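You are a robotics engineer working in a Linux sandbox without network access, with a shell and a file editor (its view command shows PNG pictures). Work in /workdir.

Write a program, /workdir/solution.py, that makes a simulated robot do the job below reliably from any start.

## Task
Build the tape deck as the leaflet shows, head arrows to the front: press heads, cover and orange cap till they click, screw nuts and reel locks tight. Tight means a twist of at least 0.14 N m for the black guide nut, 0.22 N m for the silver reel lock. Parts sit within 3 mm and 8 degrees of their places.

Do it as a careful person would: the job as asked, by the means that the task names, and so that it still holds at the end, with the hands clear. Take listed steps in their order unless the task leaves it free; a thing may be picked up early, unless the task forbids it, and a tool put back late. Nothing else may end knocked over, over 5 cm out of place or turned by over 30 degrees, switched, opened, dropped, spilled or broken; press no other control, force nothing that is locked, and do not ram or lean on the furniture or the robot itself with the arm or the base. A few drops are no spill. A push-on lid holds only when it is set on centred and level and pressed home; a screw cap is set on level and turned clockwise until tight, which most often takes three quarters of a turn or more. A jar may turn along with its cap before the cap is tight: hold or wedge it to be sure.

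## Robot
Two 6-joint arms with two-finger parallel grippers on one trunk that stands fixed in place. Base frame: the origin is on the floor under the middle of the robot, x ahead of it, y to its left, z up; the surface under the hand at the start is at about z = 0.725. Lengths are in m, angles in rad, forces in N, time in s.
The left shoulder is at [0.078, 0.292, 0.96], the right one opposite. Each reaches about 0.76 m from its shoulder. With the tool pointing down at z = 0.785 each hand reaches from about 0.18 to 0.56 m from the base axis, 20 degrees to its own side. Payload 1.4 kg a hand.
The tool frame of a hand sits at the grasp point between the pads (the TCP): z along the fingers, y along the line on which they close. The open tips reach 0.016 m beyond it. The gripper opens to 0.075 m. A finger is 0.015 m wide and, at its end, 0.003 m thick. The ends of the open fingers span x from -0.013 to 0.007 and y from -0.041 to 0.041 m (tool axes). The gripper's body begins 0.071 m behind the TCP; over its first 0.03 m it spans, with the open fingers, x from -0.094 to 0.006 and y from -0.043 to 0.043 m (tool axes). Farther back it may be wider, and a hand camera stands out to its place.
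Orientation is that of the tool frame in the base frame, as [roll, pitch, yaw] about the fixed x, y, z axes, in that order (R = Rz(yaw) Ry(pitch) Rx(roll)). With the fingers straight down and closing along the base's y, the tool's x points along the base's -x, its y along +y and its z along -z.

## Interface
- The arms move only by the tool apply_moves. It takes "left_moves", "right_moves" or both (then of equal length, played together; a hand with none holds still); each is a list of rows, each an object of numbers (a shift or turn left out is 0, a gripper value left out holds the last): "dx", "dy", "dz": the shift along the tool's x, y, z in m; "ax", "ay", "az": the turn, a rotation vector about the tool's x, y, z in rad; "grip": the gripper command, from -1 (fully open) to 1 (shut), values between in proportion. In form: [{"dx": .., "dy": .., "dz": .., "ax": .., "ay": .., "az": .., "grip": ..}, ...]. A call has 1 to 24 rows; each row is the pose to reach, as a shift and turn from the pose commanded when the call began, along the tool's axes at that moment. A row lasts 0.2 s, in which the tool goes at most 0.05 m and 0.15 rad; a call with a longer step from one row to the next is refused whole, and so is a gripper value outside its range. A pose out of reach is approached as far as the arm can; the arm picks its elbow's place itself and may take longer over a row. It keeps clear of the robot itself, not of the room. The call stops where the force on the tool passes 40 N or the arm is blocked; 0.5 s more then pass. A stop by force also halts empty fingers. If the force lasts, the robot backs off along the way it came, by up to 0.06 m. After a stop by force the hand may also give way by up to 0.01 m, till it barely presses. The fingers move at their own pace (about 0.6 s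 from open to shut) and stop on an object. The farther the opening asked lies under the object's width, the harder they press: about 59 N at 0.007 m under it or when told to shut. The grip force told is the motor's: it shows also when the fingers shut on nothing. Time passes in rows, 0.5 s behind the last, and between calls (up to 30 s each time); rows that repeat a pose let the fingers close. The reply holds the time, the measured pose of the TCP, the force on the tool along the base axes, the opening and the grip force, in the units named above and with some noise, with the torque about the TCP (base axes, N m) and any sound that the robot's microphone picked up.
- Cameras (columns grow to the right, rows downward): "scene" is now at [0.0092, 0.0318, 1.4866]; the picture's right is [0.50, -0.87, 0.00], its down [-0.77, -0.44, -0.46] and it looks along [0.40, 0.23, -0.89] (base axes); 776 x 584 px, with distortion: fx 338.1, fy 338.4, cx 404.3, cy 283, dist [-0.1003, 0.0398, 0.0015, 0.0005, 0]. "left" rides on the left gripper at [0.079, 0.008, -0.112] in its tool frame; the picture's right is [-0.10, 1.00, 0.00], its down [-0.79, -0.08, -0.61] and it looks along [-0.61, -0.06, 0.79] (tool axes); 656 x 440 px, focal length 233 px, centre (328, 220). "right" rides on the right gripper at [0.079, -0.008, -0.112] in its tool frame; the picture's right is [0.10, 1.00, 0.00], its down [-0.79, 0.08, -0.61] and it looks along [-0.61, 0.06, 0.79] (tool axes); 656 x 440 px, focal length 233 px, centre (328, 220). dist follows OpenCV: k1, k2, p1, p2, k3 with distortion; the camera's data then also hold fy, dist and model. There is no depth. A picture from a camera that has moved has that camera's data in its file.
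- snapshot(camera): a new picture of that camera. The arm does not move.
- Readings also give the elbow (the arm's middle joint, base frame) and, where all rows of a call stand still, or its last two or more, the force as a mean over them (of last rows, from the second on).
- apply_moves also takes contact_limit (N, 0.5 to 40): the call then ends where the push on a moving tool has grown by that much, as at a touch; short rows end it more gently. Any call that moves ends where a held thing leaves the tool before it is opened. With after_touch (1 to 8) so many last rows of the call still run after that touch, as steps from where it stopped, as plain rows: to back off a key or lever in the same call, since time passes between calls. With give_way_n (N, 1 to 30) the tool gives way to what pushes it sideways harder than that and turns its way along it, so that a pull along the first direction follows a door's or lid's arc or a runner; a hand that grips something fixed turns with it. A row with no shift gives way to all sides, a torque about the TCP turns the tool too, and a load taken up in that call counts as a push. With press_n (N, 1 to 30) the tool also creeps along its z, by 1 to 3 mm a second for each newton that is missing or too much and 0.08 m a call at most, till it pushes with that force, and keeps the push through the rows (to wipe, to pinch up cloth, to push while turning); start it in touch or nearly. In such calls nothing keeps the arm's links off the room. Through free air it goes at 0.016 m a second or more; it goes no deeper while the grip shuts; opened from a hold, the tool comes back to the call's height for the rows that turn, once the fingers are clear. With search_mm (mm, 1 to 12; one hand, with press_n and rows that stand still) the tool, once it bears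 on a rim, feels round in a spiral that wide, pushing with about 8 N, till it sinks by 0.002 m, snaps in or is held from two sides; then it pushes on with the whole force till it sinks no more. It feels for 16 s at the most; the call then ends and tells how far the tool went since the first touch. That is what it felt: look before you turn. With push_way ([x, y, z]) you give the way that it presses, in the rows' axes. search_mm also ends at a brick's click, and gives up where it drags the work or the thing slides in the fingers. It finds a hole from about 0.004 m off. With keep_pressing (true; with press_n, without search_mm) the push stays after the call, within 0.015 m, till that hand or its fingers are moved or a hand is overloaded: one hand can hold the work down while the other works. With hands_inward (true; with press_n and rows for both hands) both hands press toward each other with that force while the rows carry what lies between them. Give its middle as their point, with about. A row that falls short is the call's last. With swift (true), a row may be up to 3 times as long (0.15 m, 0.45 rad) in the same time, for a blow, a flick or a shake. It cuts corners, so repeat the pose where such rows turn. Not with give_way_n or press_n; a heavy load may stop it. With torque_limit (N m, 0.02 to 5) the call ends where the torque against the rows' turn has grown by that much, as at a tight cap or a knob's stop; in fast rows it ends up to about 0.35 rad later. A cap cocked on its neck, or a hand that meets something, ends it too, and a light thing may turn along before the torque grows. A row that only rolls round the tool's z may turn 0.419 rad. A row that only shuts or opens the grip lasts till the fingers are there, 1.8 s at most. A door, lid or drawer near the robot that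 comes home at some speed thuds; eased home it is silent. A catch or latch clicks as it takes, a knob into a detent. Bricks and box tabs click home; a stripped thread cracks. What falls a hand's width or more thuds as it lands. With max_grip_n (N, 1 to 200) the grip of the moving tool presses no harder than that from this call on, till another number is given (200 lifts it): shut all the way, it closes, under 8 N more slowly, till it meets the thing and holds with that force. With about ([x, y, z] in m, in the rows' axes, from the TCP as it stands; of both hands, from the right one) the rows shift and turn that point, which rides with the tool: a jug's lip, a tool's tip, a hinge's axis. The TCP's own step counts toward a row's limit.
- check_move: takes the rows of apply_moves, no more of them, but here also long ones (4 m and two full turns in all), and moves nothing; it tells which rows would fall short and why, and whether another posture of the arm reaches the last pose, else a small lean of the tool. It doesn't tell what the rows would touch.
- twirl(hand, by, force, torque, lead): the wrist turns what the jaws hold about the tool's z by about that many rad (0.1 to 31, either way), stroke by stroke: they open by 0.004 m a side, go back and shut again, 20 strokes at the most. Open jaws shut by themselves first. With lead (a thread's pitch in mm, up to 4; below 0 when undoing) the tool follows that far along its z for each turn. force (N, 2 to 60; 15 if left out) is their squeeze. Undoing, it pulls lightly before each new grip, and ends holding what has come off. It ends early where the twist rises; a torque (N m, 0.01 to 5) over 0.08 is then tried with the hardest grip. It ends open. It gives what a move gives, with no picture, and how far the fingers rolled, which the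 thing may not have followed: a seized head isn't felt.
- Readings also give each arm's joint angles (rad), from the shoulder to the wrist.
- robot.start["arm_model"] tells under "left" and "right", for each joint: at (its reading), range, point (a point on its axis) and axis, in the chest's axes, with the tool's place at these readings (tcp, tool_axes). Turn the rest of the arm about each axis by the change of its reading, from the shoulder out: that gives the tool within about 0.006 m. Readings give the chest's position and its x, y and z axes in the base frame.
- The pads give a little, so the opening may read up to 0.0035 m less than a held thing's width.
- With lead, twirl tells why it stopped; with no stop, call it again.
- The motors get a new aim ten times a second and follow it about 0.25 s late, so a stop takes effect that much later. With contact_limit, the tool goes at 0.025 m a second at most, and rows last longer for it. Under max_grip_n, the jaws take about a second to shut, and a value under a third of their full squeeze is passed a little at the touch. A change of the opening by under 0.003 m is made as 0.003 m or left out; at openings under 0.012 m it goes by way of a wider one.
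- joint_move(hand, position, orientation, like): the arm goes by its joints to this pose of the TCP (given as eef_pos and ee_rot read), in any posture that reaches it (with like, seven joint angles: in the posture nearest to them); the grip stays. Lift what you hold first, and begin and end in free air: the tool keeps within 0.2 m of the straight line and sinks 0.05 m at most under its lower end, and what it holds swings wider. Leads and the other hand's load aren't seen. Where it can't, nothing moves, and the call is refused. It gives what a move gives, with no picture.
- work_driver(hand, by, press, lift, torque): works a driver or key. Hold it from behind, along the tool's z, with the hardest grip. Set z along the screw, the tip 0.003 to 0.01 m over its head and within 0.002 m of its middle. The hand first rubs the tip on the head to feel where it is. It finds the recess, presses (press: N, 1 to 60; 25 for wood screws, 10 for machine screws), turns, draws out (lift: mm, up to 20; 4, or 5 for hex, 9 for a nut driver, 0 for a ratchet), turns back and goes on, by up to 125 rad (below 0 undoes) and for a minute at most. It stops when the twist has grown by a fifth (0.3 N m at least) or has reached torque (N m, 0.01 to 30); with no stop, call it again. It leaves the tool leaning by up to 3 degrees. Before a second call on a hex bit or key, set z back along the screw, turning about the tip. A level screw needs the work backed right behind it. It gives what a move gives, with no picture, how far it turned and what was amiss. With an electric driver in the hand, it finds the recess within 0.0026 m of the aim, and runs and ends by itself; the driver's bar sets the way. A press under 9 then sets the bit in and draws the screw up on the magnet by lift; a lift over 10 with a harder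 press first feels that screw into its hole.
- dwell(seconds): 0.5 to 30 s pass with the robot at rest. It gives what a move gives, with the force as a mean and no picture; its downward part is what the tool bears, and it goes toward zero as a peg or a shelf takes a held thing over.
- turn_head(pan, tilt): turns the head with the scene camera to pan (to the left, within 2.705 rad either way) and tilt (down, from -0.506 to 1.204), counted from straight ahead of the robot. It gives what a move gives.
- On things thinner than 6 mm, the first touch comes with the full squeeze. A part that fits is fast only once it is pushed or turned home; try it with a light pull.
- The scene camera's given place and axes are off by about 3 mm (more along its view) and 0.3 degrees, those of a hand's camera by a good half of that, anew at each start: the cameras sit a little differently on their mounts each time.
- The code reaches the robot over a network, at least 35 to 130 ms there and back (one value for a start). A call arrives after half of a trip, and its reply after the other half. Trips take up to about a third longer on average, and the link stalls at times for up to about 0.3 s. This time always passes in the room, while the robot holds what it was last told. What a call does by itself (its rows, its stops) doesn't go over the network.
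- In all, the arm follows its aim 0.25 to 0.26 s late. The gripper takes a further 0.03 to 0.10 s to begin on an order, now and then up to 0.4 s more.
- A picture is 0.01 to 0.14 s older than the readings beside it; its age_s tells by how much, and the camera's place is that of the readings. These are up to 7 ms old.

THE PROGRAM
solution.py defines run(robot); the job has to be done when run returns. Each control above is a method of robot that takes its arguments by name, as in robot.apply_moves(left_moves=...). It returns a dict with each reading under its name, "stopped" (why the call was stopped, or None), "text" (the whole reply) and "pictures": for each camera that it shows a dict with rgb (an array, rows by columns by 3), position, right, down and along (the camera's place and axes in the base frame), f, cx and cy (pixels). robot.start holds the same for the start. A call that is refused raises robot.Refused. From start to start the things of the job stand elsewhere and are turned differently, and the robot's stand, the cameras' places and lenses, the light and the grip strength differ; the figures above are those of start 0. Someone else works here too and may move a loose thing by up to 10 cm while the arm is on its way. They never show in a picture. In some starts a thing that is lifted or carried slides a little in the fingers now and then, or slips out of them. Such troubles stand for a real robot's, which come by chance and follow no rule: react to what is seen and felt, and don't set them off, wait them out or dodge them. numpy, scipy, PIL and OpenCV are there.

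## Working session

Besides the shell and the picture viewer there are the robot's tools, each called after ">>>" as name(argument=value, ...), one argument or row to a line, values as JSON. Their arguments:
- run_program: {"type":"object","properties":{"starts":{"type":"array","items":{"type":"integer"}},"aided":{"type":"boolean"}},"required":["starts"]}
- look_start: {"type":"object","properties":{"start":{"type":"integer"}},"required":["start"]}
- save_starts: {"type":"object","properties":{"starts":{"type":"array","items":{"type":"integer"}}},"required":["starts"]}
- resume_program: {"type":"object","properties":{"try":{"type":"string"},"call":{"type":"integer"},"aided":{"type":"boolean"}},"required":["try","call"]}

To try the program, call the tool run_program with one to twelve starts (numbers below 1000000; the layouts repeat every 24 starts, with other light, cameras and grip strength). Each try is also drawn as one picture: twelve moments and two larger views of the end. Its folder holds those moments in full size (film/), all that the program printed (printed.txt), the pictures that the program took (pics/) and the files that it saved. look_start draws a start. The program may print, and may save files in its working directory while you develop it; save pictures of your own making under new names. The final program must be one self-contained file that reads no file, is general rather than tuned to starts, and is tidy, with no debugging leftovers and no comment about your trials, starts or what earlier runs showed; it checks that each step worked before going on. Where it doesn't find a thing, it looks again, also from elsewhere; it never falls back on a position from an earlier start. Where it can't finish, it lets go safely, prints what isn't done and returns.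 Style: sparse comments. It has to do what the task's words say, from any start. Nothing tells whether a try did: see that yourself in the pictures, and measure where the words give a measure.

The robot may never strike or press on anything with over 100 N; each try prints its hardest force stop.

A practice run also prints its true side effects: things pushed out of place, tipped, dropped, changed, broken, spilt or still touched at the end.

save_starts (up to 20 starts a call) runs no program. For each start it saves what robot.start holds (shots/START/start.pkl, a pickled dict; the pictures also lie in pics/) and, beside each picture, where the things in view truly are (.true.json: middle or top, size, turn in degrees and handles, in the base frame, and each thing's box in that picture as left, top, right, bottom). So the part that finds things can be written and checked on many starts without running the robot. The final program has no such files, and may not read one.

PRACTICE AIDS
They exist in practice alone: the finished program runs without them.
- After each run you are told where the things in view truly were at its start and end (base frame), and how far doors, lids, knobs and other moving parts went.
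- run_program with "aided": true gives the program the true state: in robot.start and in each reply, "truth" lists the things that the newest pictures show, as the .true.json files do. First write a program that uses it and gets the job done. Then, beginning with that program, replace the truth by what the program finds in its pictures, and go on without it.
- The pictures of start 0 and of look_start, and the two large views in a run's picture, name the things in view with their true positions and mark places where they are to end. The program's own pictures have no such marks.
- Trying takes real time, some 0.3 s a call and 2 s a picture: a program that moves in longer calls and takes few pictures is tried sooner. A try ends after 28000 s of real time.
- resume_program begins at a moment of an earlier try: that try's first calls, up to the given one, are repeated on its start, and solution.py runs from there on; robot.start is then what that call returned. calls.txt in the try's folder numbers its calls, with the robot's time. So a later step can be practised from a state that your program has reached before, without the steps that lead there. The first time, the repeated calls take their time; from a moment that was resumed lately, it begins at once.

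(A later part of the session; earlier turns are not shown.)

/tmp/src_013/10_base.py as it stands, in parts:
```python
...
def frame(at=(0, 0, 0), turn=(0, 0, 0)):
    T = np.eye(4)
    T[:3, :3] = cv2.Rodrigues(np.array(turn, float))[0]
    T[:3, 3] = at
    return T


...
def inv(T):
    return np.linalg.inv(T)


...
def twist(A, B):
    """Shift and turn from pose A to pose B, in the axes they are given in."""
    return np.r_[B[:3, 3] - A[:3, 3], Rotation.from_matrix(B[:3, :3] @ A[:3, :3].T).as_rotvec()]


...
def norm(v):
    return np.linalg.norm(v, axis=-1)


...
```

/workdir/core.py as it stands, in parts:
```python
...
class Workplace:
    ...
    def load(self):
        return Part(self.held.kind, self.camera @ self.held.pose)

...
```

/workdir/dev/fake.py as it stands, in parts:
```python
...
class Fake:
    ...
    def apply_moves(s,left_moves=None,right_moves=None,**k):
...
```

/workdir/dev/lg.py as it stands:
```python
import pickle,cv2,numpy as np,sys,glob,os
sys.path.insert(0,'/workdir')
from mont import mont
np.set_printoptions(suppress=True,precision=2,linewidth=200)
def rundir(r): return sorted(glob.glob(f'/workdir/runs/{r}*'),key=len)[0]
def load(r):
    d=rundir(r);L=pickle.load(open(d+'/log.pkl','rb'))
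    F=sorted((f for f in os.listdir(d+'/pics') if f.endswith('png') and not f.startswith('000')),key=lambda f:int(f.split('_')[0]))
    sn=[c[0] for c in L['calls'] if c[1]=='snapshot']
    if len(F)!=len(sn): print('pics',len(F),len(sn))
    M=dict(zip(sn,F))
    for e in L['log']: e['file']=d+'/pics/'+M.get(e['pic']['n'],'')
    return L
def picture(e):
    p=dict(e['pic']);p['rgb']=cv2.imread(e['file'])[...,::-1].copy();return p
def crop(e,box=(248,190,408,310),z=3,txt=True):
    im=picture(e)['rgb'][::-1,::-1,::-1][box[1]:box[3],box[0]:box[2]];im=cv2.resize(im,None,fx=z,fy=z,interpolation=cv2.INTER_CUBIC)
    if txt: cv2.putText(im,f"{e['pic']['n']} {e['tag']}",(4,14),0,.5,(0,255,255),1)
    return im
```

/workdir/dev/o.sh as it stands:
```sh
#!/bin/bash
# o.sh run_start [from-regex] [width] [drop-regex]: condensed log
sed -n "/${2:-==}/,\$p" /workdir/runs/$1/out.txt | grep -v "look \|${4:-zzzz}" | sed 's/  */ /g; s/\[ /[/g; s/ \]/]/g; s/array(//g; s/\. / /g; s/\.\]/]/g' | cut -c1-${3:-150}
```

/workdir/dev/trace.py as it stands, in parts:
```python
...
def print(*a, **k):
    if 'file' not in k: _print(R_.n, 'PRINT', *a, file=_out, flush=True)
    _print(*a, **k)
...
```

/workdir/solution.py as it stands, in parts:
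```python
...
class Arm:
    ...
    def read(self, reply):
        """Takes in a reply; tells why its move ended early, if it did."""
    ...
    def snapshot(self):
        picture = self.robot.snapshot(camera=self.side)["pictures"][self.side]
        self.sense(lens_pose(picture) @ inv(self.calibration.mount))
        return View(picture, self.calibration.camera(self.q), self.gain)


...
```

>>> run_program(
  starts=[0,1,2,3,6,7,11,22],
  aided=true,
)

```text
start 0: the program ran to its end; ended at 405 s after 174 calls; force stops 0; side effects: none; picture: runs/014_start0/film.png
truly, at the start (base frame, m): bare tape deck middle [0.51, 0.27, 0.784], turned -90.0 degrees; brass spacer middle [0.293, 0.45, 0.73], turned -158.0 degrees; guide roller middle [0.316, 0.558, 0.733], turned -145.0 degrees; brass spacer middle [0.324, 0.001, 0.73], turned -128.0 degrees; guide roller middle [0.309, -0.069, 0.733], turned 176.0 degrees; capstan sleeve middle [0.453, 0.058, 0.748], turned -90.0 degrees; rubber pinch roller middle [0.453, 0.007, 0.744], turned -90.0 degrees; full silver reel middle [0.605, 0.538, 0.748], turned -90.0 degrees; empty gold reel middle [0.605, 0.002, 0.748], turned -90.0 degrees; black guide nut middle [0.386, 0.584, 0.743], turned 160.0 degrees; silver reel lock middle [0.455, 0.592, 0.744], turned -90.0 degrees; black guide nut middle [0.398, -0.051, 0.743], turned -90.0 degrees; silver reel lock middle [0.455, -0.052, 0.744], turned -90.0 degrees; black erase head middle [0.51, 0.537, 0.747], turned -78.0 degrees; red record head middle [0.51, 0.589, 0.747], turned -105.0 degrees; green playback head middle [0.51, 0.485, 0.747], turned -82.0 degrees
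truly, at the end (base frame, m): bare tape deck middle [0.51, 0.27, 0.784], turned -90.0 degrees; brass spacer middle [0.293, 0.45, 0.73], turned -158.0 degrees; guide roller middle [0.316, 0.558, 0.733], turned -145.0 degrees; guide roller middle [0.438, 0.14, 0.805], turned -157.0 degrees; capstan sleeve middle [0.453, 0.058, 0.748], turned -90.0 degrees; rubber pinch roller middle [0.453, 0.007, 0.744], turned -90.0 degrees; full silver reel middle [0.605, 0.538, 0.748], turned -90.0 degrees; empty gold reel middle [0.605, 0.002, 0.748], turned -90.0 degrees; black guide nut middle [0.386, 0.584, 0.743], turned 160.0 degrees; silver reel lock middle [0.455, 0.592, 0.744], turned -90.0 degrees; black guide nut middle [0.438, 0.14, 0.82], turned -15.0 degrees; silver reel lock middle [0.455, -0.052, 0.744], turned -90.0 degrees; black erase head middle [0.51, 0.537, 0.747], turned -78.0 degrees; red record head middle [0.51, 0.589, 0.747], turned -105.0 degrees; green playback head middle [0.51, 0.485, 0.747], turned -82.0 degrees; head cover middle [0.511, 0.002, 0.751], turned -90.0 degrees
todo 0

start 1: the program ran to its end; ended at 393 s after 166 calls; force stops 0; side effects: none; picture: runs/014_start1/film.png
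truly, at the start (base frame, m): bare tape deck middle [0.51, 0.27, 0.784], turned -90.0 degrees; brass spacer middle [0.376, 0.509, 0.742], turned 116.0 degrees; guide roller middle [0.319, 0.615, 0.733], turned -6.0 degrees; brass spacer middle [0.408, -0.009, 0.742], turned -150.0 degrees; guide roller middle [0.324, -0.045, 0.733], turned -148.0 degrees; capstan sleeve middle [0.453, 0.058, 0.748], turned -90.0 degrees; rubber pinch roller middle [0.453, 0.007, 0.744], turned -90.0 degrees; full silver reel middle [0.605, 0.538, 0.748], turned -90.0 degrees; empty gold reel middle [0.605, 0.002, 0.748], turned -90.0 degrees; black guide nut middle [0.398, 0.591, 0.743], turned -90.0 degrees; silver reel lock middle [0.455, 0.592, 0.744], turned -90.0 degrees; black guide nut middle [0.398, -0.051, 0.743], turned -90.0 degrees; silver reel lock middle [0.455, -0.052, 0.744], turned -90.0 degrees; black erase head middle [0.499, 0.538, 0.747], turned 1.0 degrees; red record head middle [0.51, 0.589, 0.747], turned -105.0 degrees; green playback head middle [0.51, 0.485, 0.747], turned -82.0 degrees
truly, at the end (base frame, m): bare tape deck middle [0.51, 0.27, 0.784], turned -90.0 degrees; brass spacer middle [0.376, 0.509, 0.742], turned 116.0 degrees; guide roller middle [0.319, 0.615, 0.733], turned -6.0 degrees; brass spacer middle [0.408, -0.009, 0.742], turned -150.0 degrees; guide roller middle [0.324, -0.045, 0.733], turned -148.0 degrees; capstan sleeve middle [0.453, 0.058, 0.748], turned -90.0 degrees; rubber pinch roller middle [0.453, 0.007, 0.744], turned -90.0 degrees; full silver reel middle [0.605, 0.538, 0.748], turned -90.0 degrees; empty gold reel middle [0.555, 0.187, 0.81], turned -84.0 degrees; black guide nut middle [0.398, 0.591, 0.743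], turned -90.0 degrees; silver reel lock middle [0.455, 0.592, 0.744], turned -90.0 degrees; black guide nut middle [0.398, -0.051, 0.743], turned -90.0 degrees; silver reel lock middle [0.555, 0.187, 0.828], turned -103.0 degrees; black erase head middle [0.499, 0.538, 0.747], turned 1.0 degrees; red record head middle [0.51, 0.589, 0.747], turned -105.0 degrees; green playback head middle [0.51, 0.485, 0.747], turned -82.0 degrees
todo 0

start 2: the program ran to its end; ended at 268 s after 123 calls; force stops 0; side effects: none; picture: runs/014_start2/film.png
truly, at the start (base frame, m): bare tape deck middle [0.51, 0.27, 0.784], turned -90.0 degrees; brass spacer middle [0.408, 0.706, 0.73], turned 107.0 degrees; guide roller middle [0.348, 0.506, 0.738], turned 94.0 degrees; brass spacer middle [0.314, 0.059, 0.73], turned 112.0 degrees; guide roller middle [0.352, -0.111, 0.733], turned 88.0 degrees; capstan sleeve middle [0.453, 0.058, 0.748], turned -90.0 degrees; rubber pinch roller middle [0.453, 0.007, 0.744], turned -90.0 degrees; full silver reel middle [0.605, 0.538, 0.748], turned -90.0 degrees; empty gold reel middle [0.605, 0.002, 0.748], turned -90.0 degrees; black guide nut middle [0.398, 0.591, 0.743], turned -90.0 degrees; silver reel lock middle [0.455, 0.592, 0.744], turned -90.0 degrees; black guide nut middle [0.398, -0.051, 0.743], turned -90.0 degrees; silver reel lock middle [0.455, -0.052, 0.744], turned -90.0 degrees; black erase head middle [0.51, 0.537, 0.747], turned -78.0 degrees; red record head middle [0.51, 0.589, 0.747], turned -105.0 degrees; green playback head middle [0.51, 0.485, 0.747], turned -82.0 degrees
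truly, at the end (base frame, m): bare tape deck middle [0.51, 0.27, 0.784], turned -90.0 degrees; guide roller middle [0.348, 0.506, 0.738], turned 94.0 degrees; brass spacer middle [0.438, 0.139, 0.792], turned 126.0 degrees; guide roller middle [0.438, 0.399, 0.805], turned -108.0 degrees; capstan sleeve middle [0.453, 0.058, 0.748], turned -90.0 degrees; rubber pinch roller middle [0.453, 0.007, 0.744], turned -90.0 degrees; full silver reel middle [0.605, 0.538, 0.748], turned -90.0 degrees; empty gold reel middle [0.605, 0.002, 0.748], turned -90.0 degrees; black guide nut middle [0.398, 0.591, 0.743], turned -90.0 degrees; silver reel lock middle [0.455, 0.592, 0.744], turned -90.0 degrees; black guide nut middle [0.398, -0.051, 0.743], turned -90.0 degrees; silver reel lock middle [0.455, -0.052, 0.744], turned -90.0 degrees; black erase head middle [0.51, 0.537, 0.747], turned -78.0 degrees; red record head middle [0.51, 0.589, 0.747], turned -105.0 degrees; green playback head middle [0.51, 0.485, 0.747], turned -82.0 degrees; head cover middle [0.511, 0.002, 0.751], turned -90.0 degrees
brass spacer: the fingers have missed it
guide roller: there is no way to take hold of it
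guide roller: there is no way to take hold of it
guide roller: there is no way to take hold of it
guide roller: there is no way to take hold of it
guide roller: there is no way to take hold of it
guide roller: there is no way to take hold of it
Stopped: the guide roller has failed 6 times
todo 14

start 3: the program ran to its end; ended at 426 s after 181 calls; force stops 1, the hardest at 40 N; side effects: none; picture: runs/014_start3/film.png
truly, at the start (base frame, m): bare tape deck middle [0.51, 0.27, 0.784], turned -90.0 degrees; brass spacer middle [0.359, 0.599, 0.73], turned 143.0 degrees; guide roller middle [0.315, 0.643, 0.733], turned 24.0 degrees; brass spacer middle [0.374, 0.057, 0.742], turned 159.0 degrees; guide roller middle [0.342, -0.031, 0.733], turned -35.0 degrees; capstan sleeve middle [0.655, 0.094, 0.748], turned 96.0 degrees; rubber pinch roller middle [0.453, 0.007, 0.744], turned -90.0 degrees; full silver reel middle [0.605, 0.538, 0.748], turned -90.0 degrees; empty gold reel middle [0.605, 0.002, 0.748], turned -90.0 degrees; black guide nut middle [0.398, 0.591, 0.743], turned -90.0 degrees; silver reel lock middle [0.455, 0.592, 0.744], turned -90.0 degrees; black guide nut middle [0.407, -0.041, 0.743], turned -105.0 degrees; silver reel lock middle [0.455, -0.052, 0.744], turned -90.0 degrees; black erase head middle [0.51, 0.537, 0.747], turned -78.0 degrees; red record head middle [0.51, 0.589, 0.747], turned -105.0 degrees; green playback head middle [0.505, 0.472, 0.747], turned 89.0 degrees
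truly, at the end (base frame, m): bare tape deck middle [0.51, 0.27, 0.784], turned -90.0 degrees; brass spacer middle [0.359, 0.599, 0.73], turned 143.0 degrees; guide roller middle [0.315, 0.643, 0.733], turned 24.0 degrees; brass spacer middle [0.374, 0.057, 0.742], turned 159.0 degrees; guide roller middle [0.342, -0.031, 0.733], turned -35.0 degrees; capstan sleeve middle [0.452, 0.213, 0.804], turned 128.0 degrees; rubber pinch roller middle [0.424, 0.206, 0.804], turned 24.0 degrees; full silver reel middle [0.605, 0.538, 0.748], turned -90.0 degrees; empty gold reel middle [0.605, 0.002, 0.748], turned -90.0 degrees; black guide nut middle [0.398, 0.591, 0.743], turned -90.0 degrees; silver reel lock middle [0.455, 0.592, 0.744], turned -90.0 degrees; black guide nut middle [0.407, -0.041, 0.743], turned -105.0 degrees; silver reel lock middle [0.455, -0.052, 0.744], turned -90.0 degrees; black erase head middle [0.51, 0.537, 0.747], turned -78.0 degrees; red record head middle [0.51, 0.589, 0.747], turned -105.0 degrees; green playback head middle [0.505, 0.472, 0.747], turned 89.0 degrees
capstan sleeve: there is no way to take hold of it
capstan sleeve: there is no way to take hold of it
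capstan sleeve: there is no way to take hold of it
capstan sleeve: there is no way to take hold of it
capstan sleeve: there is no way to take hold of it
orange roller cap: stopped in row 2 (left hand): the force on the tool passed its limit at 40 N (the readings are from after the stop); the commanded pose is now the measured one
todo 0

start 6: the program ran to its end; ended at 355 s after 155 calls; force stops 0; side effects: none; picture: runs/014_start6/film.png
truly, at the start (base frame, m): bare tape deck middle [0.51, 0.32, 0.784], turned -90.0 degrees; brass spacer middle [0.327, 0.492, 0.73], turned -29.0 degrees; guide roller middle [0.342, 0.706, 0.733], turned -29.0 degrees; brass spacer middle [0.215, 0.094, 0.73], turned -135.0 degrees; guide roller middle [0.36, 0.046, 0.74], turned -92.0 degrees; capstan sleeve middle [0.453, 0.108, 0.748], turned -90.0 degrees; rubber pinch roller middle [0.453, 0.057, 0.744], turned -90.0 degrees; full silver reel middle [0.605, 0.588, 0.748], turned -90.0 degrees; empty gold reel middle [0.605, 0.052, 0.748], turned -90.0 degrees; black guide nut middle [0.398, 0.641, 0.743], turned -90.0 degrees; silver reel lock middle [0.455, 0.642, 0.744], turned -90.0 degrees; black guide nut middle [0.398, -0.001, 0.743], turned -90.0 degrees; silver reel lock middle [0.455, -0.002, 0.744], turned -90.0 degrees; black erase head middle [0.51, 0.587, 0.747], turned -78.0 degrees; red record head middle [0.514, 0.624, 0.747], turned 96.0 degrees; green playback head middle [0.51, 0.535, 0.747], turned -82.0 degrees
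truly, at the end (base frame, m): bare tape deck middle [0.51, 0.32, 0.784], turned -90.0 degrees; guide roller middle [0.438, 0.45, 0.805], turned -134.0 degrees; brass spacer middle [0.438, 0.19, 0.792], turned -105.0 degrees; guide roller middle [0.36, 0.046, 0.74], turned -93.0 degrees; capstan sleeve middle [0.453, 0.108, 0.748], turned -90.0 degrees; rubber pinch roller middle [0.453, 0.057, 0.744], turned -90.0 degrees; full silver reel middle [0.605, 0.588, 0.748], turned -90.0 degrees; empty gold reel middle [0.605, 0.052, 0.748], turned -90.0 degrees; black guide nut middle [0.398, 0.641, 0.743], turned -90.0 degrees; silver reel lock middle [0.455, 0.642, 0.744], turned -90.0 degrees; black guide nut middle [0.398, -0.001, 0.743], turned -90.0 degrees; silver reel lock middle [0.455, -0.002, 0.744], turned -90.0 degrees; black erase head middle [0.51, 0.587, 0.747], turned -78.0 degrees; red record head middle [0.514, 0.624, 0.747], turned 96.0 degrees; green playback head middle [0.51, 0.535, 0.747], turned -82.0 degrees; head cover middle [0.511, 0.052, 0.751], turned -90.0 degrees
guide roller: there is no way to take hold of it
guide roller: there is no way to take hold of it
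guide roller: there is no way to take hold of it
guide roller: there is no way to take hold of it
guide roller: there is no way to take hold of it
guide roller: there is no way to take hold of it
Stopped: the guide roller has failed 6 times
todo 14

start 7: the program ran to its end; ended at 262 s after 135 calls; force stops 0; side effects: none; picture: runs/014_start7/film.png
truly, at the start (base frame, m): bare tape deck middle [0.51, 0.27, 0.784], turned -90.0 degrees; brass spacer middle [0.322, 0.658, 0.73], turned 99.0 degrees; guide roller middle [0.356, 0.542, 0.733], turned -62.0 degrees; brass spacer middle [0.305, -0.128, 0.73], turned -46.0 degrees; guide roller middle [0.317, 0.062, 0.733], turned 118.0 degrees; capstan sleeve middle [0.453, 0.058, 0.748], turned -90.0 degrees; rubber pinch roller middle [0.464, 0.007, 0.744], turned -87.0 degrees; full silver reel middle [0.605, 0.538, 0.748], turned -90.0 degrees; empty gold reel middle [0.605, 0.002, 0.748], turned -90.0 degrees; black guide nut middle [0.398, 0.591, 0.743], turned -90.0 degrees; silver reel lock middle [0.456, 0.602, 0.744], turned 125.0 degrees; black guide nut middle [0.398, -0.051, 0.743], turned -90.0 degrees; silver reel lock middle [0.455, -0.052, 0.744], turned -90.0 degrees; black erase head middle [0.51, 0.537, 0.747], turned -78.0 degrees; red record head middle [0.513, 0.605, 0.747], turned 164.0 degrees; green playback head middle [0.51, 0.485, 0.747], turned -82.0 degrees
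truly, at the end (base frame, m): bare tape deck middle [0.51, 0.27, 0.784], turned -90.0 degrees; brass spacer middle [0.322, 0.658, 0.73], turned 99.0 degrees; guide roller middle [0.356, 0.542, 0.733], turned -62.0 degrees; brass spacer middle [0.305, -0.128, 0.73], turned -46.0 degrees; guide roller middle [0.317, 0.062, 0.733], turned 118.0 degrees; capstan sleeve middle [0.453, 0.058, 0.748], turned -90.0 degrees; rubber pinch roller middle [0.464, 0.007, 0.744], turned -87.0 degrees; full silver reel middle [0.605, 0.538, 0.748], turned -90.0 degrees; empty gold reel middle [0.605, 0.002, 0.748], turned -90.0 degrees; black guide nut middle [0.398, 0.591, 0.743], turned -90.0 degrees; silver reel lock middle [0.456, 0.602, 0.744], turned 125.0 degrees; black guide nut middle [0.398, -0.051, 0.743], turned -90.0 degrees; silver reel lock middle [0.455, -0.052, 0.744], turned -90.0 degrees; head cover middle [0.44, 0.3, 0.807], turned -90.0 degrees; orange roller cap middle [0.453, 0.51, 0.743], turned -90.0 degrees
todo 0

start 11: the program ran to its end; ended at 929 s after 608 calls; force stops 0; side effects: none; picture: runs/014_start11/film.png
truly, at the start (base frame, m): bare tape deck middle [0.491, 0.364, 0.782], turned 0.0 degrees; brass spacer middle [0.308, 0.518, 0.73], turned 2.0 degrees; guide roller middle [0.302, 0.657, 0.733], turned 51.0 degrees; brass spacer middle [0.274, 0.132, 0.73], turned -105.0 degrees; guide roller middle [0.347, 0.155, 0.733], turned 81.0 degrees; capstan sleeve middle [0.453, 0.108, 0.748], turned -90.0 degrees; rubber pinch roller middle [0.457, 0.151, 0.744], turned 116.0 degrees; full silver reel middle [0.605, 0.588, 0.748], turned -90.0 degrees; empty gold reel middle [0.605, 0.052, 0.748], turned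 -90.0 degrees; black guide nut middle [0.398, 0.641, 0.743], turned -90.0 degrees; silver reel lock middle [0.455, 0.642, 0.744], turned -90.0 degrees; black guide nut middle [0.398, -0.001, 0.743], turned -90.0 degrees; silver reel lock middle [0.455, -0.002, 0.744], turned -90.0 degrees; black erase head middle [0.51, 0.587, 0.747], turned -78.0 degrees; red record head middle [0.51, 0.639, 0.747], turned -105.0 degrees; green playback head middle [0.51, 0.535, 0.747], turned -82.0 degrees
truly, at the end (base frame, m): bare tape deck middle [0.49, 0.364, 0.782], turned 0.0 degrees; brass spacer middle [0.308, 0.518, 0.73], turned 2.0 degrees; guide roller middle [0.302, 0.657, 0.733], turned 51.0 degrees; brass spacer middle [0.274, 0.132, 0.73], turned -105.0 degrees; guide roller middle [0.347, 0.155, 0.733], turned 81.0 degrees; capstan sleeve middle [0.453, 0.108, 0.748], turned -90.0 degrees; rubber pinch roller middle [0.457, 0.151, 0.744], turned 116.0 degrees; full silver reel middle [0.605, 0.588, 0.748], turned -90.0 degrees; empty gold reel middle [0.605, 0.052, 0.748], turned -90.0 degrees; black guide nut middle [0.398, 0.641, 0.743], turned -90.0 degrees; silver reel lock middle [0.455, 0.642, 0.744], turned -90.0 degrees; black guide nut middle [0.398, -0.001, 0.743], turned -90.0 degrees; silver reel lock middle [0.455, -0.002, 0.744], turned -90.0 degrees; black erase head middle [0.303, 0.106, 0.735], turned -32.0 degrees; red record head middle [0.51, 0.639, 0.747], turned -105.0 degrees; green playback head middle [0.51, 0.535, 0.747], turned -82.0 degrees
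black erase head: it does not go on
black erase head: it does not go on
black erase head: it does not go on
black erase head: it does not go on
black erase head: it does not go on
black erase head: it does not go on
Stopped: the black erase head has failed 6 times
todo 17

start 22: the program ran to its end; ended at 335 s after 112 calls; force stops 0; side effects: none; picture: runs/014_start22/film.png
truly, at the start (base frame, m): bare tape deck middle [0.508, 0.336, 0.784], turned -7.0 degrees; brass spacer middle [0.272, 0.482, 0.73], turned 61.0 degrees; guide roller middle [0.316, 0.583, 0.733], turned 138.0 degrees; brass spacer middle [0.357, 0.092, 0.73], turned -139.0 degrees; guide roller middle [0.309, 0.098, 0.733], turned -47.0 degrees; capstan sleeve middle [0.505, 0.137, 0.748], turned -97.0 degrees; rubber pinch roller middle [0.453, 0.057, 0.744], turned -90.0 degrees; full silver reel middle [0.605, 0.588, 0.748], turned -90.0 degrees; empty gold reel middle [0.605, 0.052, 0.748], turned -90.0 degrees; black guide nut middle [0.379, 0.633, 0.743], turned 83.0 degrees; silver reel lock middle [0.455, 0.642, 0.744], turned -90.0 degrees; black guide nut middle [0.397, -0.013, 0.743], turned -97.0 degrees; silver reel lock middle [0.455, -0.002, 0.744], turned -90.0 degrees; black erase head middle [0.51, 0.587, 0.747], turned -78.0 degrees; red record head middle [0.51, 0.639, 0.747], turned -105.0 degrees; green playback head middle [0.51, 0.535, 0.747], turned -82.0 degrees
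truly, at the end (base frame, m): bare tape deck middle [0.508, 0.336, 0.784], turned -7.0 degrees; brass spacer middle [0.272, 0.482, 0.73], turned 61.0 degrees; guide roller middle [0.316, 0.583, 0.733], turned 138.0 degrees; brass spacer middle [0.371, 0.28, 0.792], turned -147.0 degrees; guide roller middle [0.309, 0.098, 0.733], turned -47.0 degrees; capstan sleeve middle [0.505, 0.137, 0.748], turned -97.0 degrees; rubber pinch roller middle [0.453, 0.057, 0.744], turned -90.0 degrees; full silver reel middle [0.605, 0.588, 0.748], turned -90.0 degrees; empty gold reel middle [0.605, 0.052, 0.748], turned -90.0 degrees; black guide nut middle [0.379, 0.633, 0.743], turned 83.0 degrees; silver reel lock middle [0.455, 0.642, 0.744], turned -90.0 degrees; black guide nut middle [0.397, -0.013, 0.743], turned -96.0 degrees; silver reel lock middle [0.455, -0.002, 0.744], turned -90.0 degrees; black erase head middle [0.51, 0.587, 0.747], turned -78.0 degrees; red record head middle [0.51, 0.639, 0.747], turned -105.0 degrees; green playback head middle [0.51, 0.535, 0.747], turned -82.0 degrees
guide roller: it is not between the fingers
guide roller: there is no way to take hold of it
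guide roller: there is no way to take hold of it
guide roller: there is no way to take hold of it
guide roller: there is no way to take hold of it
guide roller: there is no way to take hold of it
Stopped: the guide roller has failed 6 times
todo 16
```

```bash
cd /workdir; grep -h "feel" runs/014_start{0,1,7}/out.txt | sed 's/  */ /g' | cut -c1-110; for s in 0 1; do dev/o.sh 014_start$s "==" 130 " load \|stroke M\|feel\|inspect"; done; grep "stroke M" runs/014_start1/out.txt | sed 's/  */ /g' | tail -4
```

```text
12 feel 787.0 corr [ 0. -0. -0.] tips 0.0 Fz 5.7 mount [0.9 0.6 2.1]
28 feel 725.0 corr [ 1.5 -0.8 -4.1] tips 0.58 Fz 9.2 mount [1. 0. 0.2]
52 feel 725.0 corr [-1.4 1.1 -4.2] tips 0.5 Fz 4.4 mount [ 1.2 0.2 -0.4]
76 feel 737.0 corr [-0.5 0.3 -1.3] tips 0.17 Fz 2.5 mount [ 1.2 0.3 -0.5]
12 feel 787.0 corr [-0.4 0. 2.2] tips -0.1 Fz 5.5 mount [ 0.4 -1.2 3.3]
45 feel 737.0 corr [-2. 0.9 -2.8] tips 0.17 Fz 4.4 mount [ 0.1 -0.3 3.6]
12 feel 787.0 corr [-0.2 0. 1. ] tips -0.04 Fz 5.7 mount [-0. -0.6 1.8]
30 feel 737.0 corr [-0. 0.2 0.5] tips -0.06 Fz 2.7 mount [-0.1 -1. 1.4]
52 feel 737.0 corr [0. 0.3 0.6] tips -0.12 Fz 2.4 mount [-0.2 -1.1 1.3]
77 feel 737.0 corr [-0.1 -0. -0.2] tips 0.04 Fz 4.1 mount [-0.3 -1.1 0.9]
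20 == 8 brass spacer clock 55.8 cpu 15
26 plan True [288 76 730] pitch 0 take 16 32 [-44 37 23 -63 -4 2] place 36 32 [-23 46 -11 -37 -4 -5]
28 between 0.59 t-e [0 1.6 0.3] tilt 0/1 miss [-1.6 1.6 5.2]
30 between 0.45 t-e [-0.3 1 0.3] tilt 0/1 miss [0.3 2.4 -0.8]
32 picked 13.7 tips 6.08
45 PECK 5 [0 0] depth 9.21 off [0.7 -1.6] F [-2.1 0 -1.5] t-e [-1.1 0.1 0.5] tilt 1/0
46 lowered True [0.9 -1.4 -0.5] [0.5 0.4 2.7]
48 SITS 0.41 [-0.1 -0.3 1.4] 0 truth ([0., 0., 0]), -33, 0)
48 == 10 guide roller clock 106.5 cpu 20
50 plan True [304 -76 733] pitch 0 take 21 44 [-56 61 -24 -40 -4 -0] place 32 44 [-22 46 -11 -36 -4 -5]
52 between 0.37 t-e [3.1 3.9 -0.1] tilt 0/1 miss [-0.1 1 0.6]
54 between 0.34 t-e [3 3.7 -0] tilt 0/0 miss [0.3 0.3 -2.5]
56 between 0.32 t-e [3.3 3.4 0] tilt 0/0 miss [0 0.9 -0.6]
58 picked 24.8 tips 0.25
69 PECK 4 [0 0] depth 9.28 off [0.4 -1.4] F [-0.5 -0.5 1.1] t-e [-0.2 0.5 1.5] tilt 1/0
70 lowered True [0.5 -1.2 -2.1] [0.4 -1.1 2.4]
72 SITS 0.48 [-0.1 -0.2 1] 0 truth ([-0., 0., 0]), -67, 0)
72 == 12 black guide nut clock 147.0 cpu 21
74 plan True [393 -58 743] pitch 0 take 26 43 [-50 65 -36 -32 -4 -52] place 34 43 [-22 44 -13 -33 -4 -5]
76 between 0.65 t-e [2 4.8 -0.8] tilt 0/0 miss [-1.4 -0.6 3.6]
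78 between 0.76 t-e [2.2 4.6 -0.7] tilt 0/0 miss [-0.6 0.8 -3.4]
80 between 0.81 t-e [1.8 4.5 -0.7] tilt 0/0 miss [-0.6 -0.6 -3.5]
82 between 0.75 t-e [2.2 4.6 -0.6] tilt 0/0 miss [-1.2 -0.2 -1.5]
84 picked 24.1 tips 4.91
95 PECK 4 [0 0] depth 4.57 off [1.9 -1.2] F [3.2 -2 3.9] t-e [-0.7 0.9 1.4] tilt 1/1
97 THREAD True turned 113 [-0.1 -1.6 3.7] [(0.8389, 1.4), (0.8397, -7.3)]
151 !! apply_moves stopped in row 21 (left hand): the torque grew by the amount asked; the commanded pose is now the measured one 
162 TIGHTEN False 10.38 [0.2, 0.18, 0.24, 0.22, 0.27, 0.3, 0.22, 0.22] 57.6
163 !! apply_moves stopped in row 13 (left hand): the held thing left the tool; the commanded pose is now the measured one {'stopp
172 TIGHTEN True 7.79 [0.12, 0.09, 0.19, 0.3, 0.33, 0.47] 55.5
174 PRINT todo 0
174 END 404.6 23.35
20 == 14 empty gold reel clock 52.4 cpu 14
23 plan True [607 0 751] pitch 40 take 21 54 [-30 70 -39 -67 10 13] place 32 54 [-12 37 9 -83 -1 -1]
25 between 0.52 t-e [-0.8 3.3 -3.7] tilt 0/0 miss [-0.1 -0.3 -0.9]
27 picked 34.1 tips 12.18
38 PECK 4 [0 0] depth 9.78 off [-0.3 -0.8] F [0.1 -0.4 0.1] t-e [0.3 -0.3 -1.1] tilt 0/1
39 lowered True [-0.2 -0.7 1.8] [-1.3 1.3 3.7]
41 SITS 0.58 [0.1 -0.3 2.1] 0 truth ([0., -1., 0]), 0, 0)
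41 == 16 silver reel lock clock 85.5 cpu 16
43 plan True [456 -54 745] pitch 20 take 27 49 [-42 65 -34 -46 9 27] place 34 49 [-13 52 -28 -41 -0 -1]
45 between 0.82 t-e [2.4 1 1.2] tilt 0/0 miss [0.3 2.6 4.1]
47 between 0.83 t-e [2.3 1.5 1.3] tilt 0/0 miss [-0.1 1.1 -3.2]
49 between 0.84 t-e [2.6 1.3 1.3] tilt 0/0 miss [-0.2 0.1 0.1]
51 picked 29.9 tips 3.37
62 PECK 4 [0 0] depth 1.55 off [0.3 -0.3] F [2 0.8 3.8] t-e [-0.6 -0.1 -0.6] tilt 1/1
65 THREAD False turned 0 [-0 -0.9 8.1] [(0.8434, -1.3), (0.8492, -4.9), (0.848, -1.9)]
72 PECK 3 [0 0] depth -0.74 off [-0.4 -0.5] F [3.6 -0.8 5.1] t-e [1 -0.2 -2.3] tilt 1/1
75 THREAD False turned -1 [-1.1 -1.6 9] [(0.8414, -0.3), (0.8491, -4.3), (0.8471, -0.1)]
78 PECK 1 [1.2 -0.3] depth 0.55 off [0.7 -0.2] F [3.4 -1.3 4.3] t-e [0.4 -0.2 -1] tilt 0/1
81 THREAD False turned 0 [0.4 -1.6 8.6] [(0.8437, 0.9), (0.8489, -5.0), (0.8475, -0.5)]
86 PECK 2 [-1.2 0.3] depth -0.37 off [-1 -0.2] F [3.2 -0.7 4] t-e [0.7 -0.5 -1.7] tilt 1/1
89 THREAD False turned 0 [-1.2 -1.5 8.8] [(0.8429, 0.8), (0.8494, -3.9), (0.8473, -0.3)]
94 PECK 2 [0.3 1.2] depth 0.83 off [-0.2 -0.4] F [4.7 -1.5 5.7] t-e [1 0.1 -1.7] tilt 1/1
97 THREAD False turned 0 [0.2 -1.2 9.5] [(0.836, -0.5), (0.8495, -0.7), (0.847, 0.5)]
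102 PECK 2 [-0.3 -1.2] depth -0.05 off [-0.6 -0.2] F [2.4 -0.6 7.4] t-e [1.2 -0.5 -1.8] tilt 1/1
104 THREAD True turned 77 [0.6 -0.5 9] [(0.8494, 3.3), (0.8502, -3.7)]
140 !! apply_moves stopped in row 12 (left hand): the torque grew by the amount asked; the commanded pose is now the measured one 
151 TIGHTEN False 24.78 [0.11, 0.1, 0.09, 0.11, 0.07, 0.09, 0.09, 0.07] 53.1
155 !! apply_moves stopped in row 13 (left hand): the torque grew by the amount asked; the commanded pose is now the measured one 
164 TIGHTEN True 8.13 [0.23, 0.23, 0.28, 0.31, 0.42, 0.44] 52.4
166 PRINT todo 0
166 END 392.6 18.85
139 stroke M 0.06 F [ 0.7 -0.1 0. ] from -92 to 67 pads [1. 1.3 8.9] 31.0
143 stroke M -0.16 F [1.6 0.1 1.1] from -16 to 68 pads [ 1. 0.6 12.9] 31.0
154 stroke M 0.12 F [-11.7 2. -1.4] from -92 to 68 pads [ 0.8 -0.1 12.8] 30.8
158 stroke M -0.07 F [ 2.9 -0.5 0.3] from -22 to 67 pads [ 0.2 -0.3 13.1] 30.4
```

```bash
cd /workdir && python - <<'E'
import pickle
L=pickle.load(open('runs/014_start1/log.pkl','rb'))
for c in L['calls'][61:66]+L['calls'][93:98]+L['calls'][101:108]:
    if c[1]=='apply_moves': r=c[3]; print(c[0],len(c[2]['left_moves']),r['left_eef_pos'],r['left_ee_rot'],r['left_contact_force'],r['left_ft_torque'],r['left_finger_gap'],r['left_gripper_force'],r.get('heard') or '')
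E
dev/o.sh 014_start1 "^62 " 130 | head -9; python dev/show.py 014_start1 61 67 69 93 99
```

```text
62 6 [0.5538, 0.1873, 0.8469] [-3.14, 0.323, 2.892] [2.0, 0.8, 3.8] [0.02, 0.25, -0.02] 0.0299 53.0 
63 10 [0.5517, 0.1913, 0.8434] [-3.072, 0.339, 1.576] [-6.2, 0.4, -1.3] [0.08, 0.4, 0.09] 0.0299 53.5 
64 6 [0.556, 0.1904, 0.8492] [-3.106, 0.346, 1.564] [-6.5, 1.3, -4.9] [0.13, 0.36, -0.02] 0.0299 54.3 
65 10 [0.5543, 0.1877, 0.848] [-3.131, 0.314, 2.904] [7.0, -1.5, -1.9] [0.29, 0.06, -0.14] 0.0299 54.2 
66 10 [0.554, 0.1881, 0.8536] [-3.135, 0.326, 2.897] [5.0, -1.4, 0.6] [0.04, 0.1, 0.03] 0.0299 54.1 
94 7 [0.5558, 0.187, 0.8463] [-3.129, 0.351, 2.901] [4.7, -1.5, 5.7] [0.06, 0.03, 0.05] 0.0299 53.6 
95 10 [0.5461, 0.1905, 0.836] [-3.026, 0.36, 1.59] [5.4, -1.2, -0.5] [0.01, -0.08, 0.05] 0.0297 53.4 
96 7 [0.5566, 0.1887, 0.8495] [-3.086, 0.372, 1.569] [0.5, -0.8, -0.7] [0.01, -0.03, 0.07] 0.0297 53.5 
97 10 [0.556, 0.1862, 0.847] [-3.114, 0.347, 2.908] [0.7, 0.1, 0.5] [0.62, -0.11, -0.15] 0.0297 53.3 
98 11 [0.555, 0.1871, 0.851] [-3.133, 0.349, 2.896] [-5.8, 1.9, -1.7] [0.02, -0.06, 0.04] 0.0297 53.7 
102 7 [0.5567, 0.1865, 0.8462] [-3.135, 0.361, 2.903] [2.4, -0.6, 7.4] [-0.08, 0.1, 0.04] 0.0297 53.9 
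103 10 [0.5565, 0.1858, 0.8494] [-3.099, 0.391, 1.566] [14.4, -1.6, 3.3] [0.09, 0.68, -0.05] 0.0297 53.6 
104 6 [0.5587, 0.1863, 0.8502] [-3.089, 0.391, 1.569] [-1.2, -0.7, -3.7] [-0.09, -0.04, 0.01] 0.0297 53.7 
105 15 [0.5616, 0.1855, 0.8477] [3.138, 0.265, -1.958] [-2.4, 1.1, 1.9] [0.0, -0.01, -0.09] 0.0528 0.0 
106 7 [0.556, 0.1879, 0.8391] [3.1, 0.262, -1.958] [-14.2, 3.5, -0.2] [0.06, -0.25, -0.05] 0.031 20.8 
107 20 [0.5573, 0.1901, 0.8416] [-3.107, 0.251, 1.555] [-7.6, 1.6, 0.9] [-0.01, 0.02, 0.07] 0.031 21.1 
108 13 [0.5559, 0.1866, 0.8404] [3.107, 0.262, -1.965] [-14.5, 4.8, -1.2] [-0.08, -0.06, -0.1] 0.053 0.1 
62 PECK 4 [0 0] depth 1.55 off [0.3 -0.3] F [2 0.8 3.8] t-e [-0.6 -0.1 -0.6] tilt 1/1
65 THREAD False turned 0 [-0 -0.9 8.1] [(0.8434, -1.3), (0.8492, -4.9), (0.848, -1.9)]
67 load 0.66 ch [-1.5 0.4 -0.1] t-e [1.4 -0.8 -2.4] tilt 1/1 off [-1.3 0.9 16.4]
69 load 0.71 ch [-0 0 0] t-e [0.9 -0.5 -1.6] tilt 1/1 off [1.3 0.5 18.6]
71 load 0.66 ch [0 0 0] t-e [1 -0.2 -2.3] tilt 1/1 off [0.2 0.2 16.2]
72 PECK 3 [0 0] depth -0.74 off [-0.4 -0.5] F [3.6 -0.8 5.1] t-e [1 -0.2 -2.3] tilt 1/1
75 THREAD False turned -1 [-1.1 -1.6 9] [(0.8414, -0.3), (0.8491, -4.3), (0.8471, -0.1)]
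77 load 0.68 ch [0.1 -0 -0] t-e [0.4 -0.2 -1] tilt 0/1 off [1.7 0.2 15.9]
78 PECK 1 [1.2 -0.3] depth 0.55 off [0.7 -0.2] F [3.4 -1.3 4.3] t-e [0.4 -0.2 -1] tilt 0/1
```

View /workdir/v/a.png

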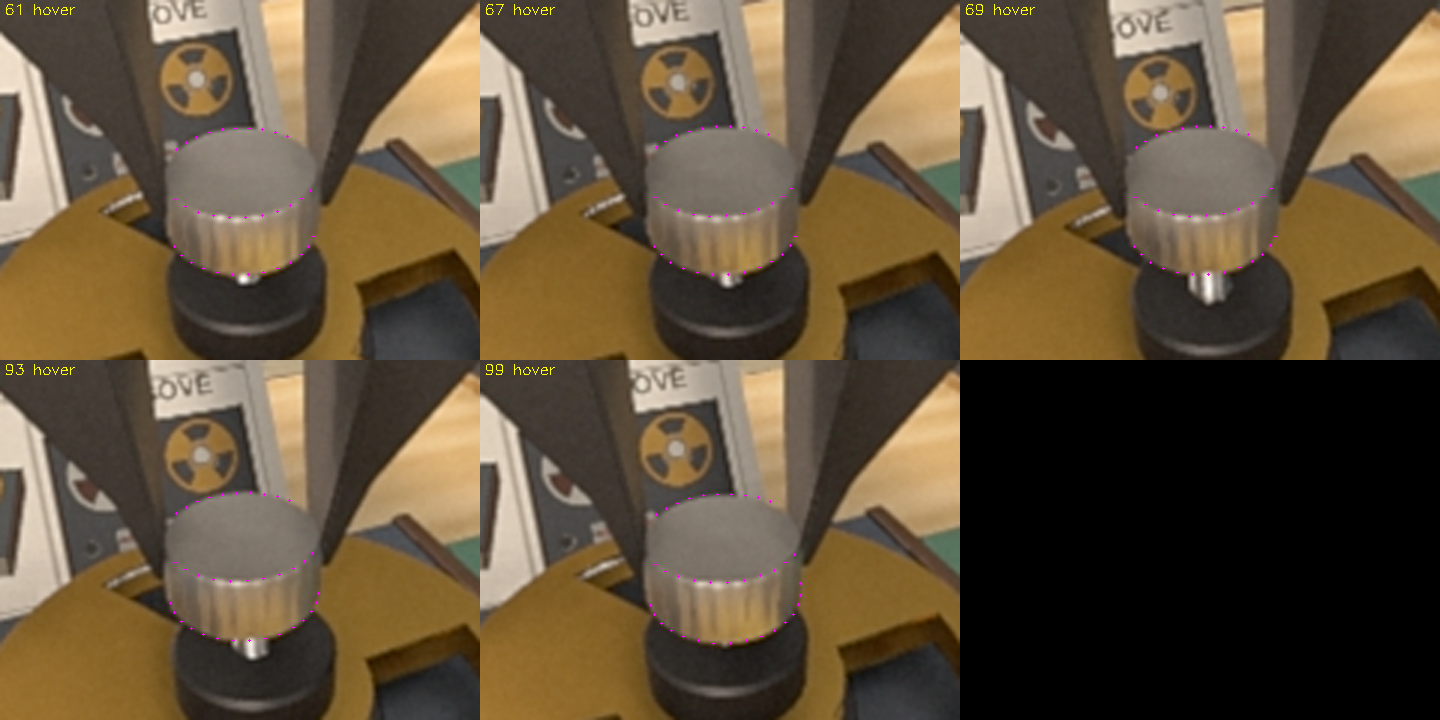

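```bash
cd /workdir && cat > dev/probe.py <<'E'

def run(robot):
    import pickle
    np.set_printoptions(suppress=True, precision=1, linewidth=200)
    L = pickle.load(open('/workdir/runs/014_start1/log.pkl', 'rb')) if False else None
    def show(r, tag):
        s = robot.snapshot(camera='left'); t = min((t for t in s['truth'] if 'lock' in t['name']), key=lambda t: norm(np.array(t['centre']) - (.555, .187, .83)))
        print(tag, r['left_eef_pos'], r['left_ee_rot'], r['left_contact_force'], t['centre'], t['yaw'], t['tilt'], r.get('heard') or '')
    show(robot.start, 'start')
    for rows in ROWS:
        Ts = [frame(np.array([r['dx'], r['dy'], r['dz']]), (r['ax'], r['ay'], r['az'])) for r in rows]; A = np.eye(4)
        for k in range(0, len(Ts), 3):
            part = [dict(zip(('dx', 'dy', 'dz', 'ax', 'ay', 'az'), twist(np.eye(4), inv(A) @ T).tolist())) for T in Ts[k:k + 3]]; A = Ts[k:k + 3][-1]
            r = robot.apply_moves(left_moves=part); show(r, k)
    r = robot.apply_moves(left_moves=[dict(grip=-.5), dict(dz=-.03), dict(dz=-.05)]); print(r['left_eef_pos'], r['left_ee_rot'], r['clock'], r['left_joint angles'])
    p, o = r['left_eef_pos'], r['left_ee_rot']
    for k in range(2):
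        r = robot.joint_move(hand='left', position=p, orientation=o, like=r['left_joint angles']); print(r['text'][:420] if k == 0 else '', r['left_eef_pos'], r['left_ee_rot'], r['clock'])
E
python - <<'E'
import pickle
L=pickle.load(open('/workdir/runs/014_start1/log.pkl','rb'))
s=open('/workdir/dev/probe.py').read().replace("    L = pickle.load(open('/workdir/runs/014_start1/log.pkl', 'rb')) if False else None\n","")
open('/workdir/solution.py','w').write(open('/workdir/src/10_base.py').read()+"ROWS="+repr([L['calls'][n-1][2]['left_moves'] for n in (63,64)])+s)
E
sed -n 60,66p runs/014_start1/calls.txt | cut -c1-100
```

```text
60 117.2 s apply_moves
61 117.2 s snapshot
62 119.1 s apply_moves
63 121.7 s apply_moves
64 123.4 s apply_moves
65 126.0 s apply_moves
66 128.5 s apply_moves
```

>>> resume_program(
  try="014_start1",
  call=62,
  aided=true,
)

```text
start 1: the program ran to its end; ended at 129 s after 16 calls; force stops 0; side effects: none; picture: runs/015_start1/film.png
truly, at the start (base frame, m): bare tape deck middle [0.51, 0.27, 0.784], turned -90.0 degrees; brass spacer middle [0.376, 0.509, 0.742], turned 116.0 degrees; guide roller middle [0.319, 0.615, 0.733], turned -6.0 degrees; brass spacer middle [0.408, -0.009, 0.742], turned -150.0 degrees; guide roller middle [0.324, -0.045, 0.733], turned -148.0 degrees; capstan sleeve middle [0.453, 0.058, 0.748], turned -90.0 degrees; rubber pinch roller middle [0.453, 0.007, 0.744], turned -90.0 degrees; full silver reel middle [0.605, 0.538, 0.748], turned -90.0 degrees; empty gold reel middle [0.605, 0.002, 0.748], turned -90.0 degrees; black guide nut middle [0.398, 0.591, 0.743], turned -90.0 degrees; silver reel lock middle [0.455, 0.592, 0.744], turned -90.0 degrees; black guide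 nut middle [0.398, -0.051, 0.743], turned -90.0 degrees; silver reel lock middle [0.455, -0.052, 0.744], turned -90.0 degrees; black erase head middle [0.499, 0.538, 0.747], turned 1.0 degrees; red record head middle [0.51, 0.589, 0.747], turned -105.0 degrees; green playback head middle [0.51, 0.485, 0.747], turned -82.0 degrees
truly, at the end (base frame, m): bare tape deck middle [0.51, 0.27, 0.784], turned -90.0 degrees; guide roller middle [0.319, 0.615, 0.733], turned -6.0 degrees; brass spacer middle [0.408, -0.009, 0.742], turned -150.0 degrees; guide roller middle [0.324, -0.045, 0.733], turned -148.0 degrees; capstan sleeve middle [0.453, 0.058, 0.748], turned -90.0 degrees; rubber pinch roller middle [0.453, 0.007, 0.744], turned -90.0 degrees; full silver reel middle [0.605, 0.538, 0.748], turned -90.0 degrees; empty gold reel middle [0.555, 0.186, 0.81], turned -90.0 degrees; black guide nut middle [0.398, 0.591, 0.743], turned -90.0 degrees; silver reel lock middle [0.455, 0.592, 0.744], turned -90.0 degrees; black guide nut middle [0.398, -0.051, 0.743], turned -90.0 degrees; silver reel lock middle [0.555, 0.187, 0.836], turned -167.0 degrees; red record head middle [0.51, 0.589, 0.747], turned -105.0 degrees; head cover middle [0.511, 0.002, 0.751], turned -90.0 degrees; tape deck parts board middle [0.52, 0.27, 0.731], turned -90.0 degrees; tape deck leaflet middle [0.791, 0.321, 0.858], turned -91.0 degrees
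start [0.5537, 0.1873, 0.8469] [-3.14, 0.323, 2.892] [1.3, 0.1, 3.2] [0.555, 0.187, 0.836] -90.0 0 
0 [0.5541, 0.1886, 0.8476] [-3.124, 0.328, 2.508] [9.0, -2.0, 2.3] [0.555, 0.187, 0.836] -112.0 0 
3 [0.5549, 0.1906, 0.8471] [-3.106, 0.333, 2.108] [-16.0, 2.4, 0.1] [0.555, 0.187, 0.836] -136.0 0 
6 [0.5559, 0.1895, 0.8488] [-3.101, 0.34, 1.707] [8.0, -1.6, 1.6] [0.555, 0.187, 0.836] -159.0 0 
9 [0.5566, 0.1912, 0.8482] [-3.096, 0.345, 1.573] [-10.4, 1.1, 0.1] [0.555, 0.187, 0.836] -167.0 0 
0 [0.5566, 0.1905, 0.8494] [-3.096, 0.344, 1.571] [-0.7, -0.9, -1.3] [0.555, 0.187, 0.836] -167.0 0 
3 [0.5573, 0.1895, 0.8511] [-3.108, 0.348, 1.565] [15.6, -2.7, -1.1] [0.555, 0.187, 0.836] -167.0 0 
[0.5518, 0.2007, 0.886] [-3.105, 0.346, 1.569] 127.5 [0.168, 1.119, 0.0, 0.469, 1.532, 1.223, -1.407]
clock: 128.3
left_eef_pos: [0.5525, 0.2003, 0.8861]
left_ee_rot: [-3.107, 0.346, 1.569]
left_contact_force: [6.0, -0.6, 1.4]
left_ft_torque: [0.02, 0.01, -0.02]
left_finger_gap: 0.0559
left_gripper_force: 0.1
left_joint angles: [0.169, 1.126, 0.0, 0.456, 1.538, 1.223, -1.407]
left_elbow: [0.3151, 0.2568, 1.074]
right_eef_pos: [0.1439, -0.606, 1.1121]
right_ee_rot: [3.14, 0.693, 1.84]
right_contact_force: [0.1, -0.2,  [0.5525, 0.2003, 0.8861] [-3.107, 0.346, 1.569] 128.3
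 [0.5525, 0.2003, 0.8861] [-3.107, 0.346, 1.569] 129.0
```

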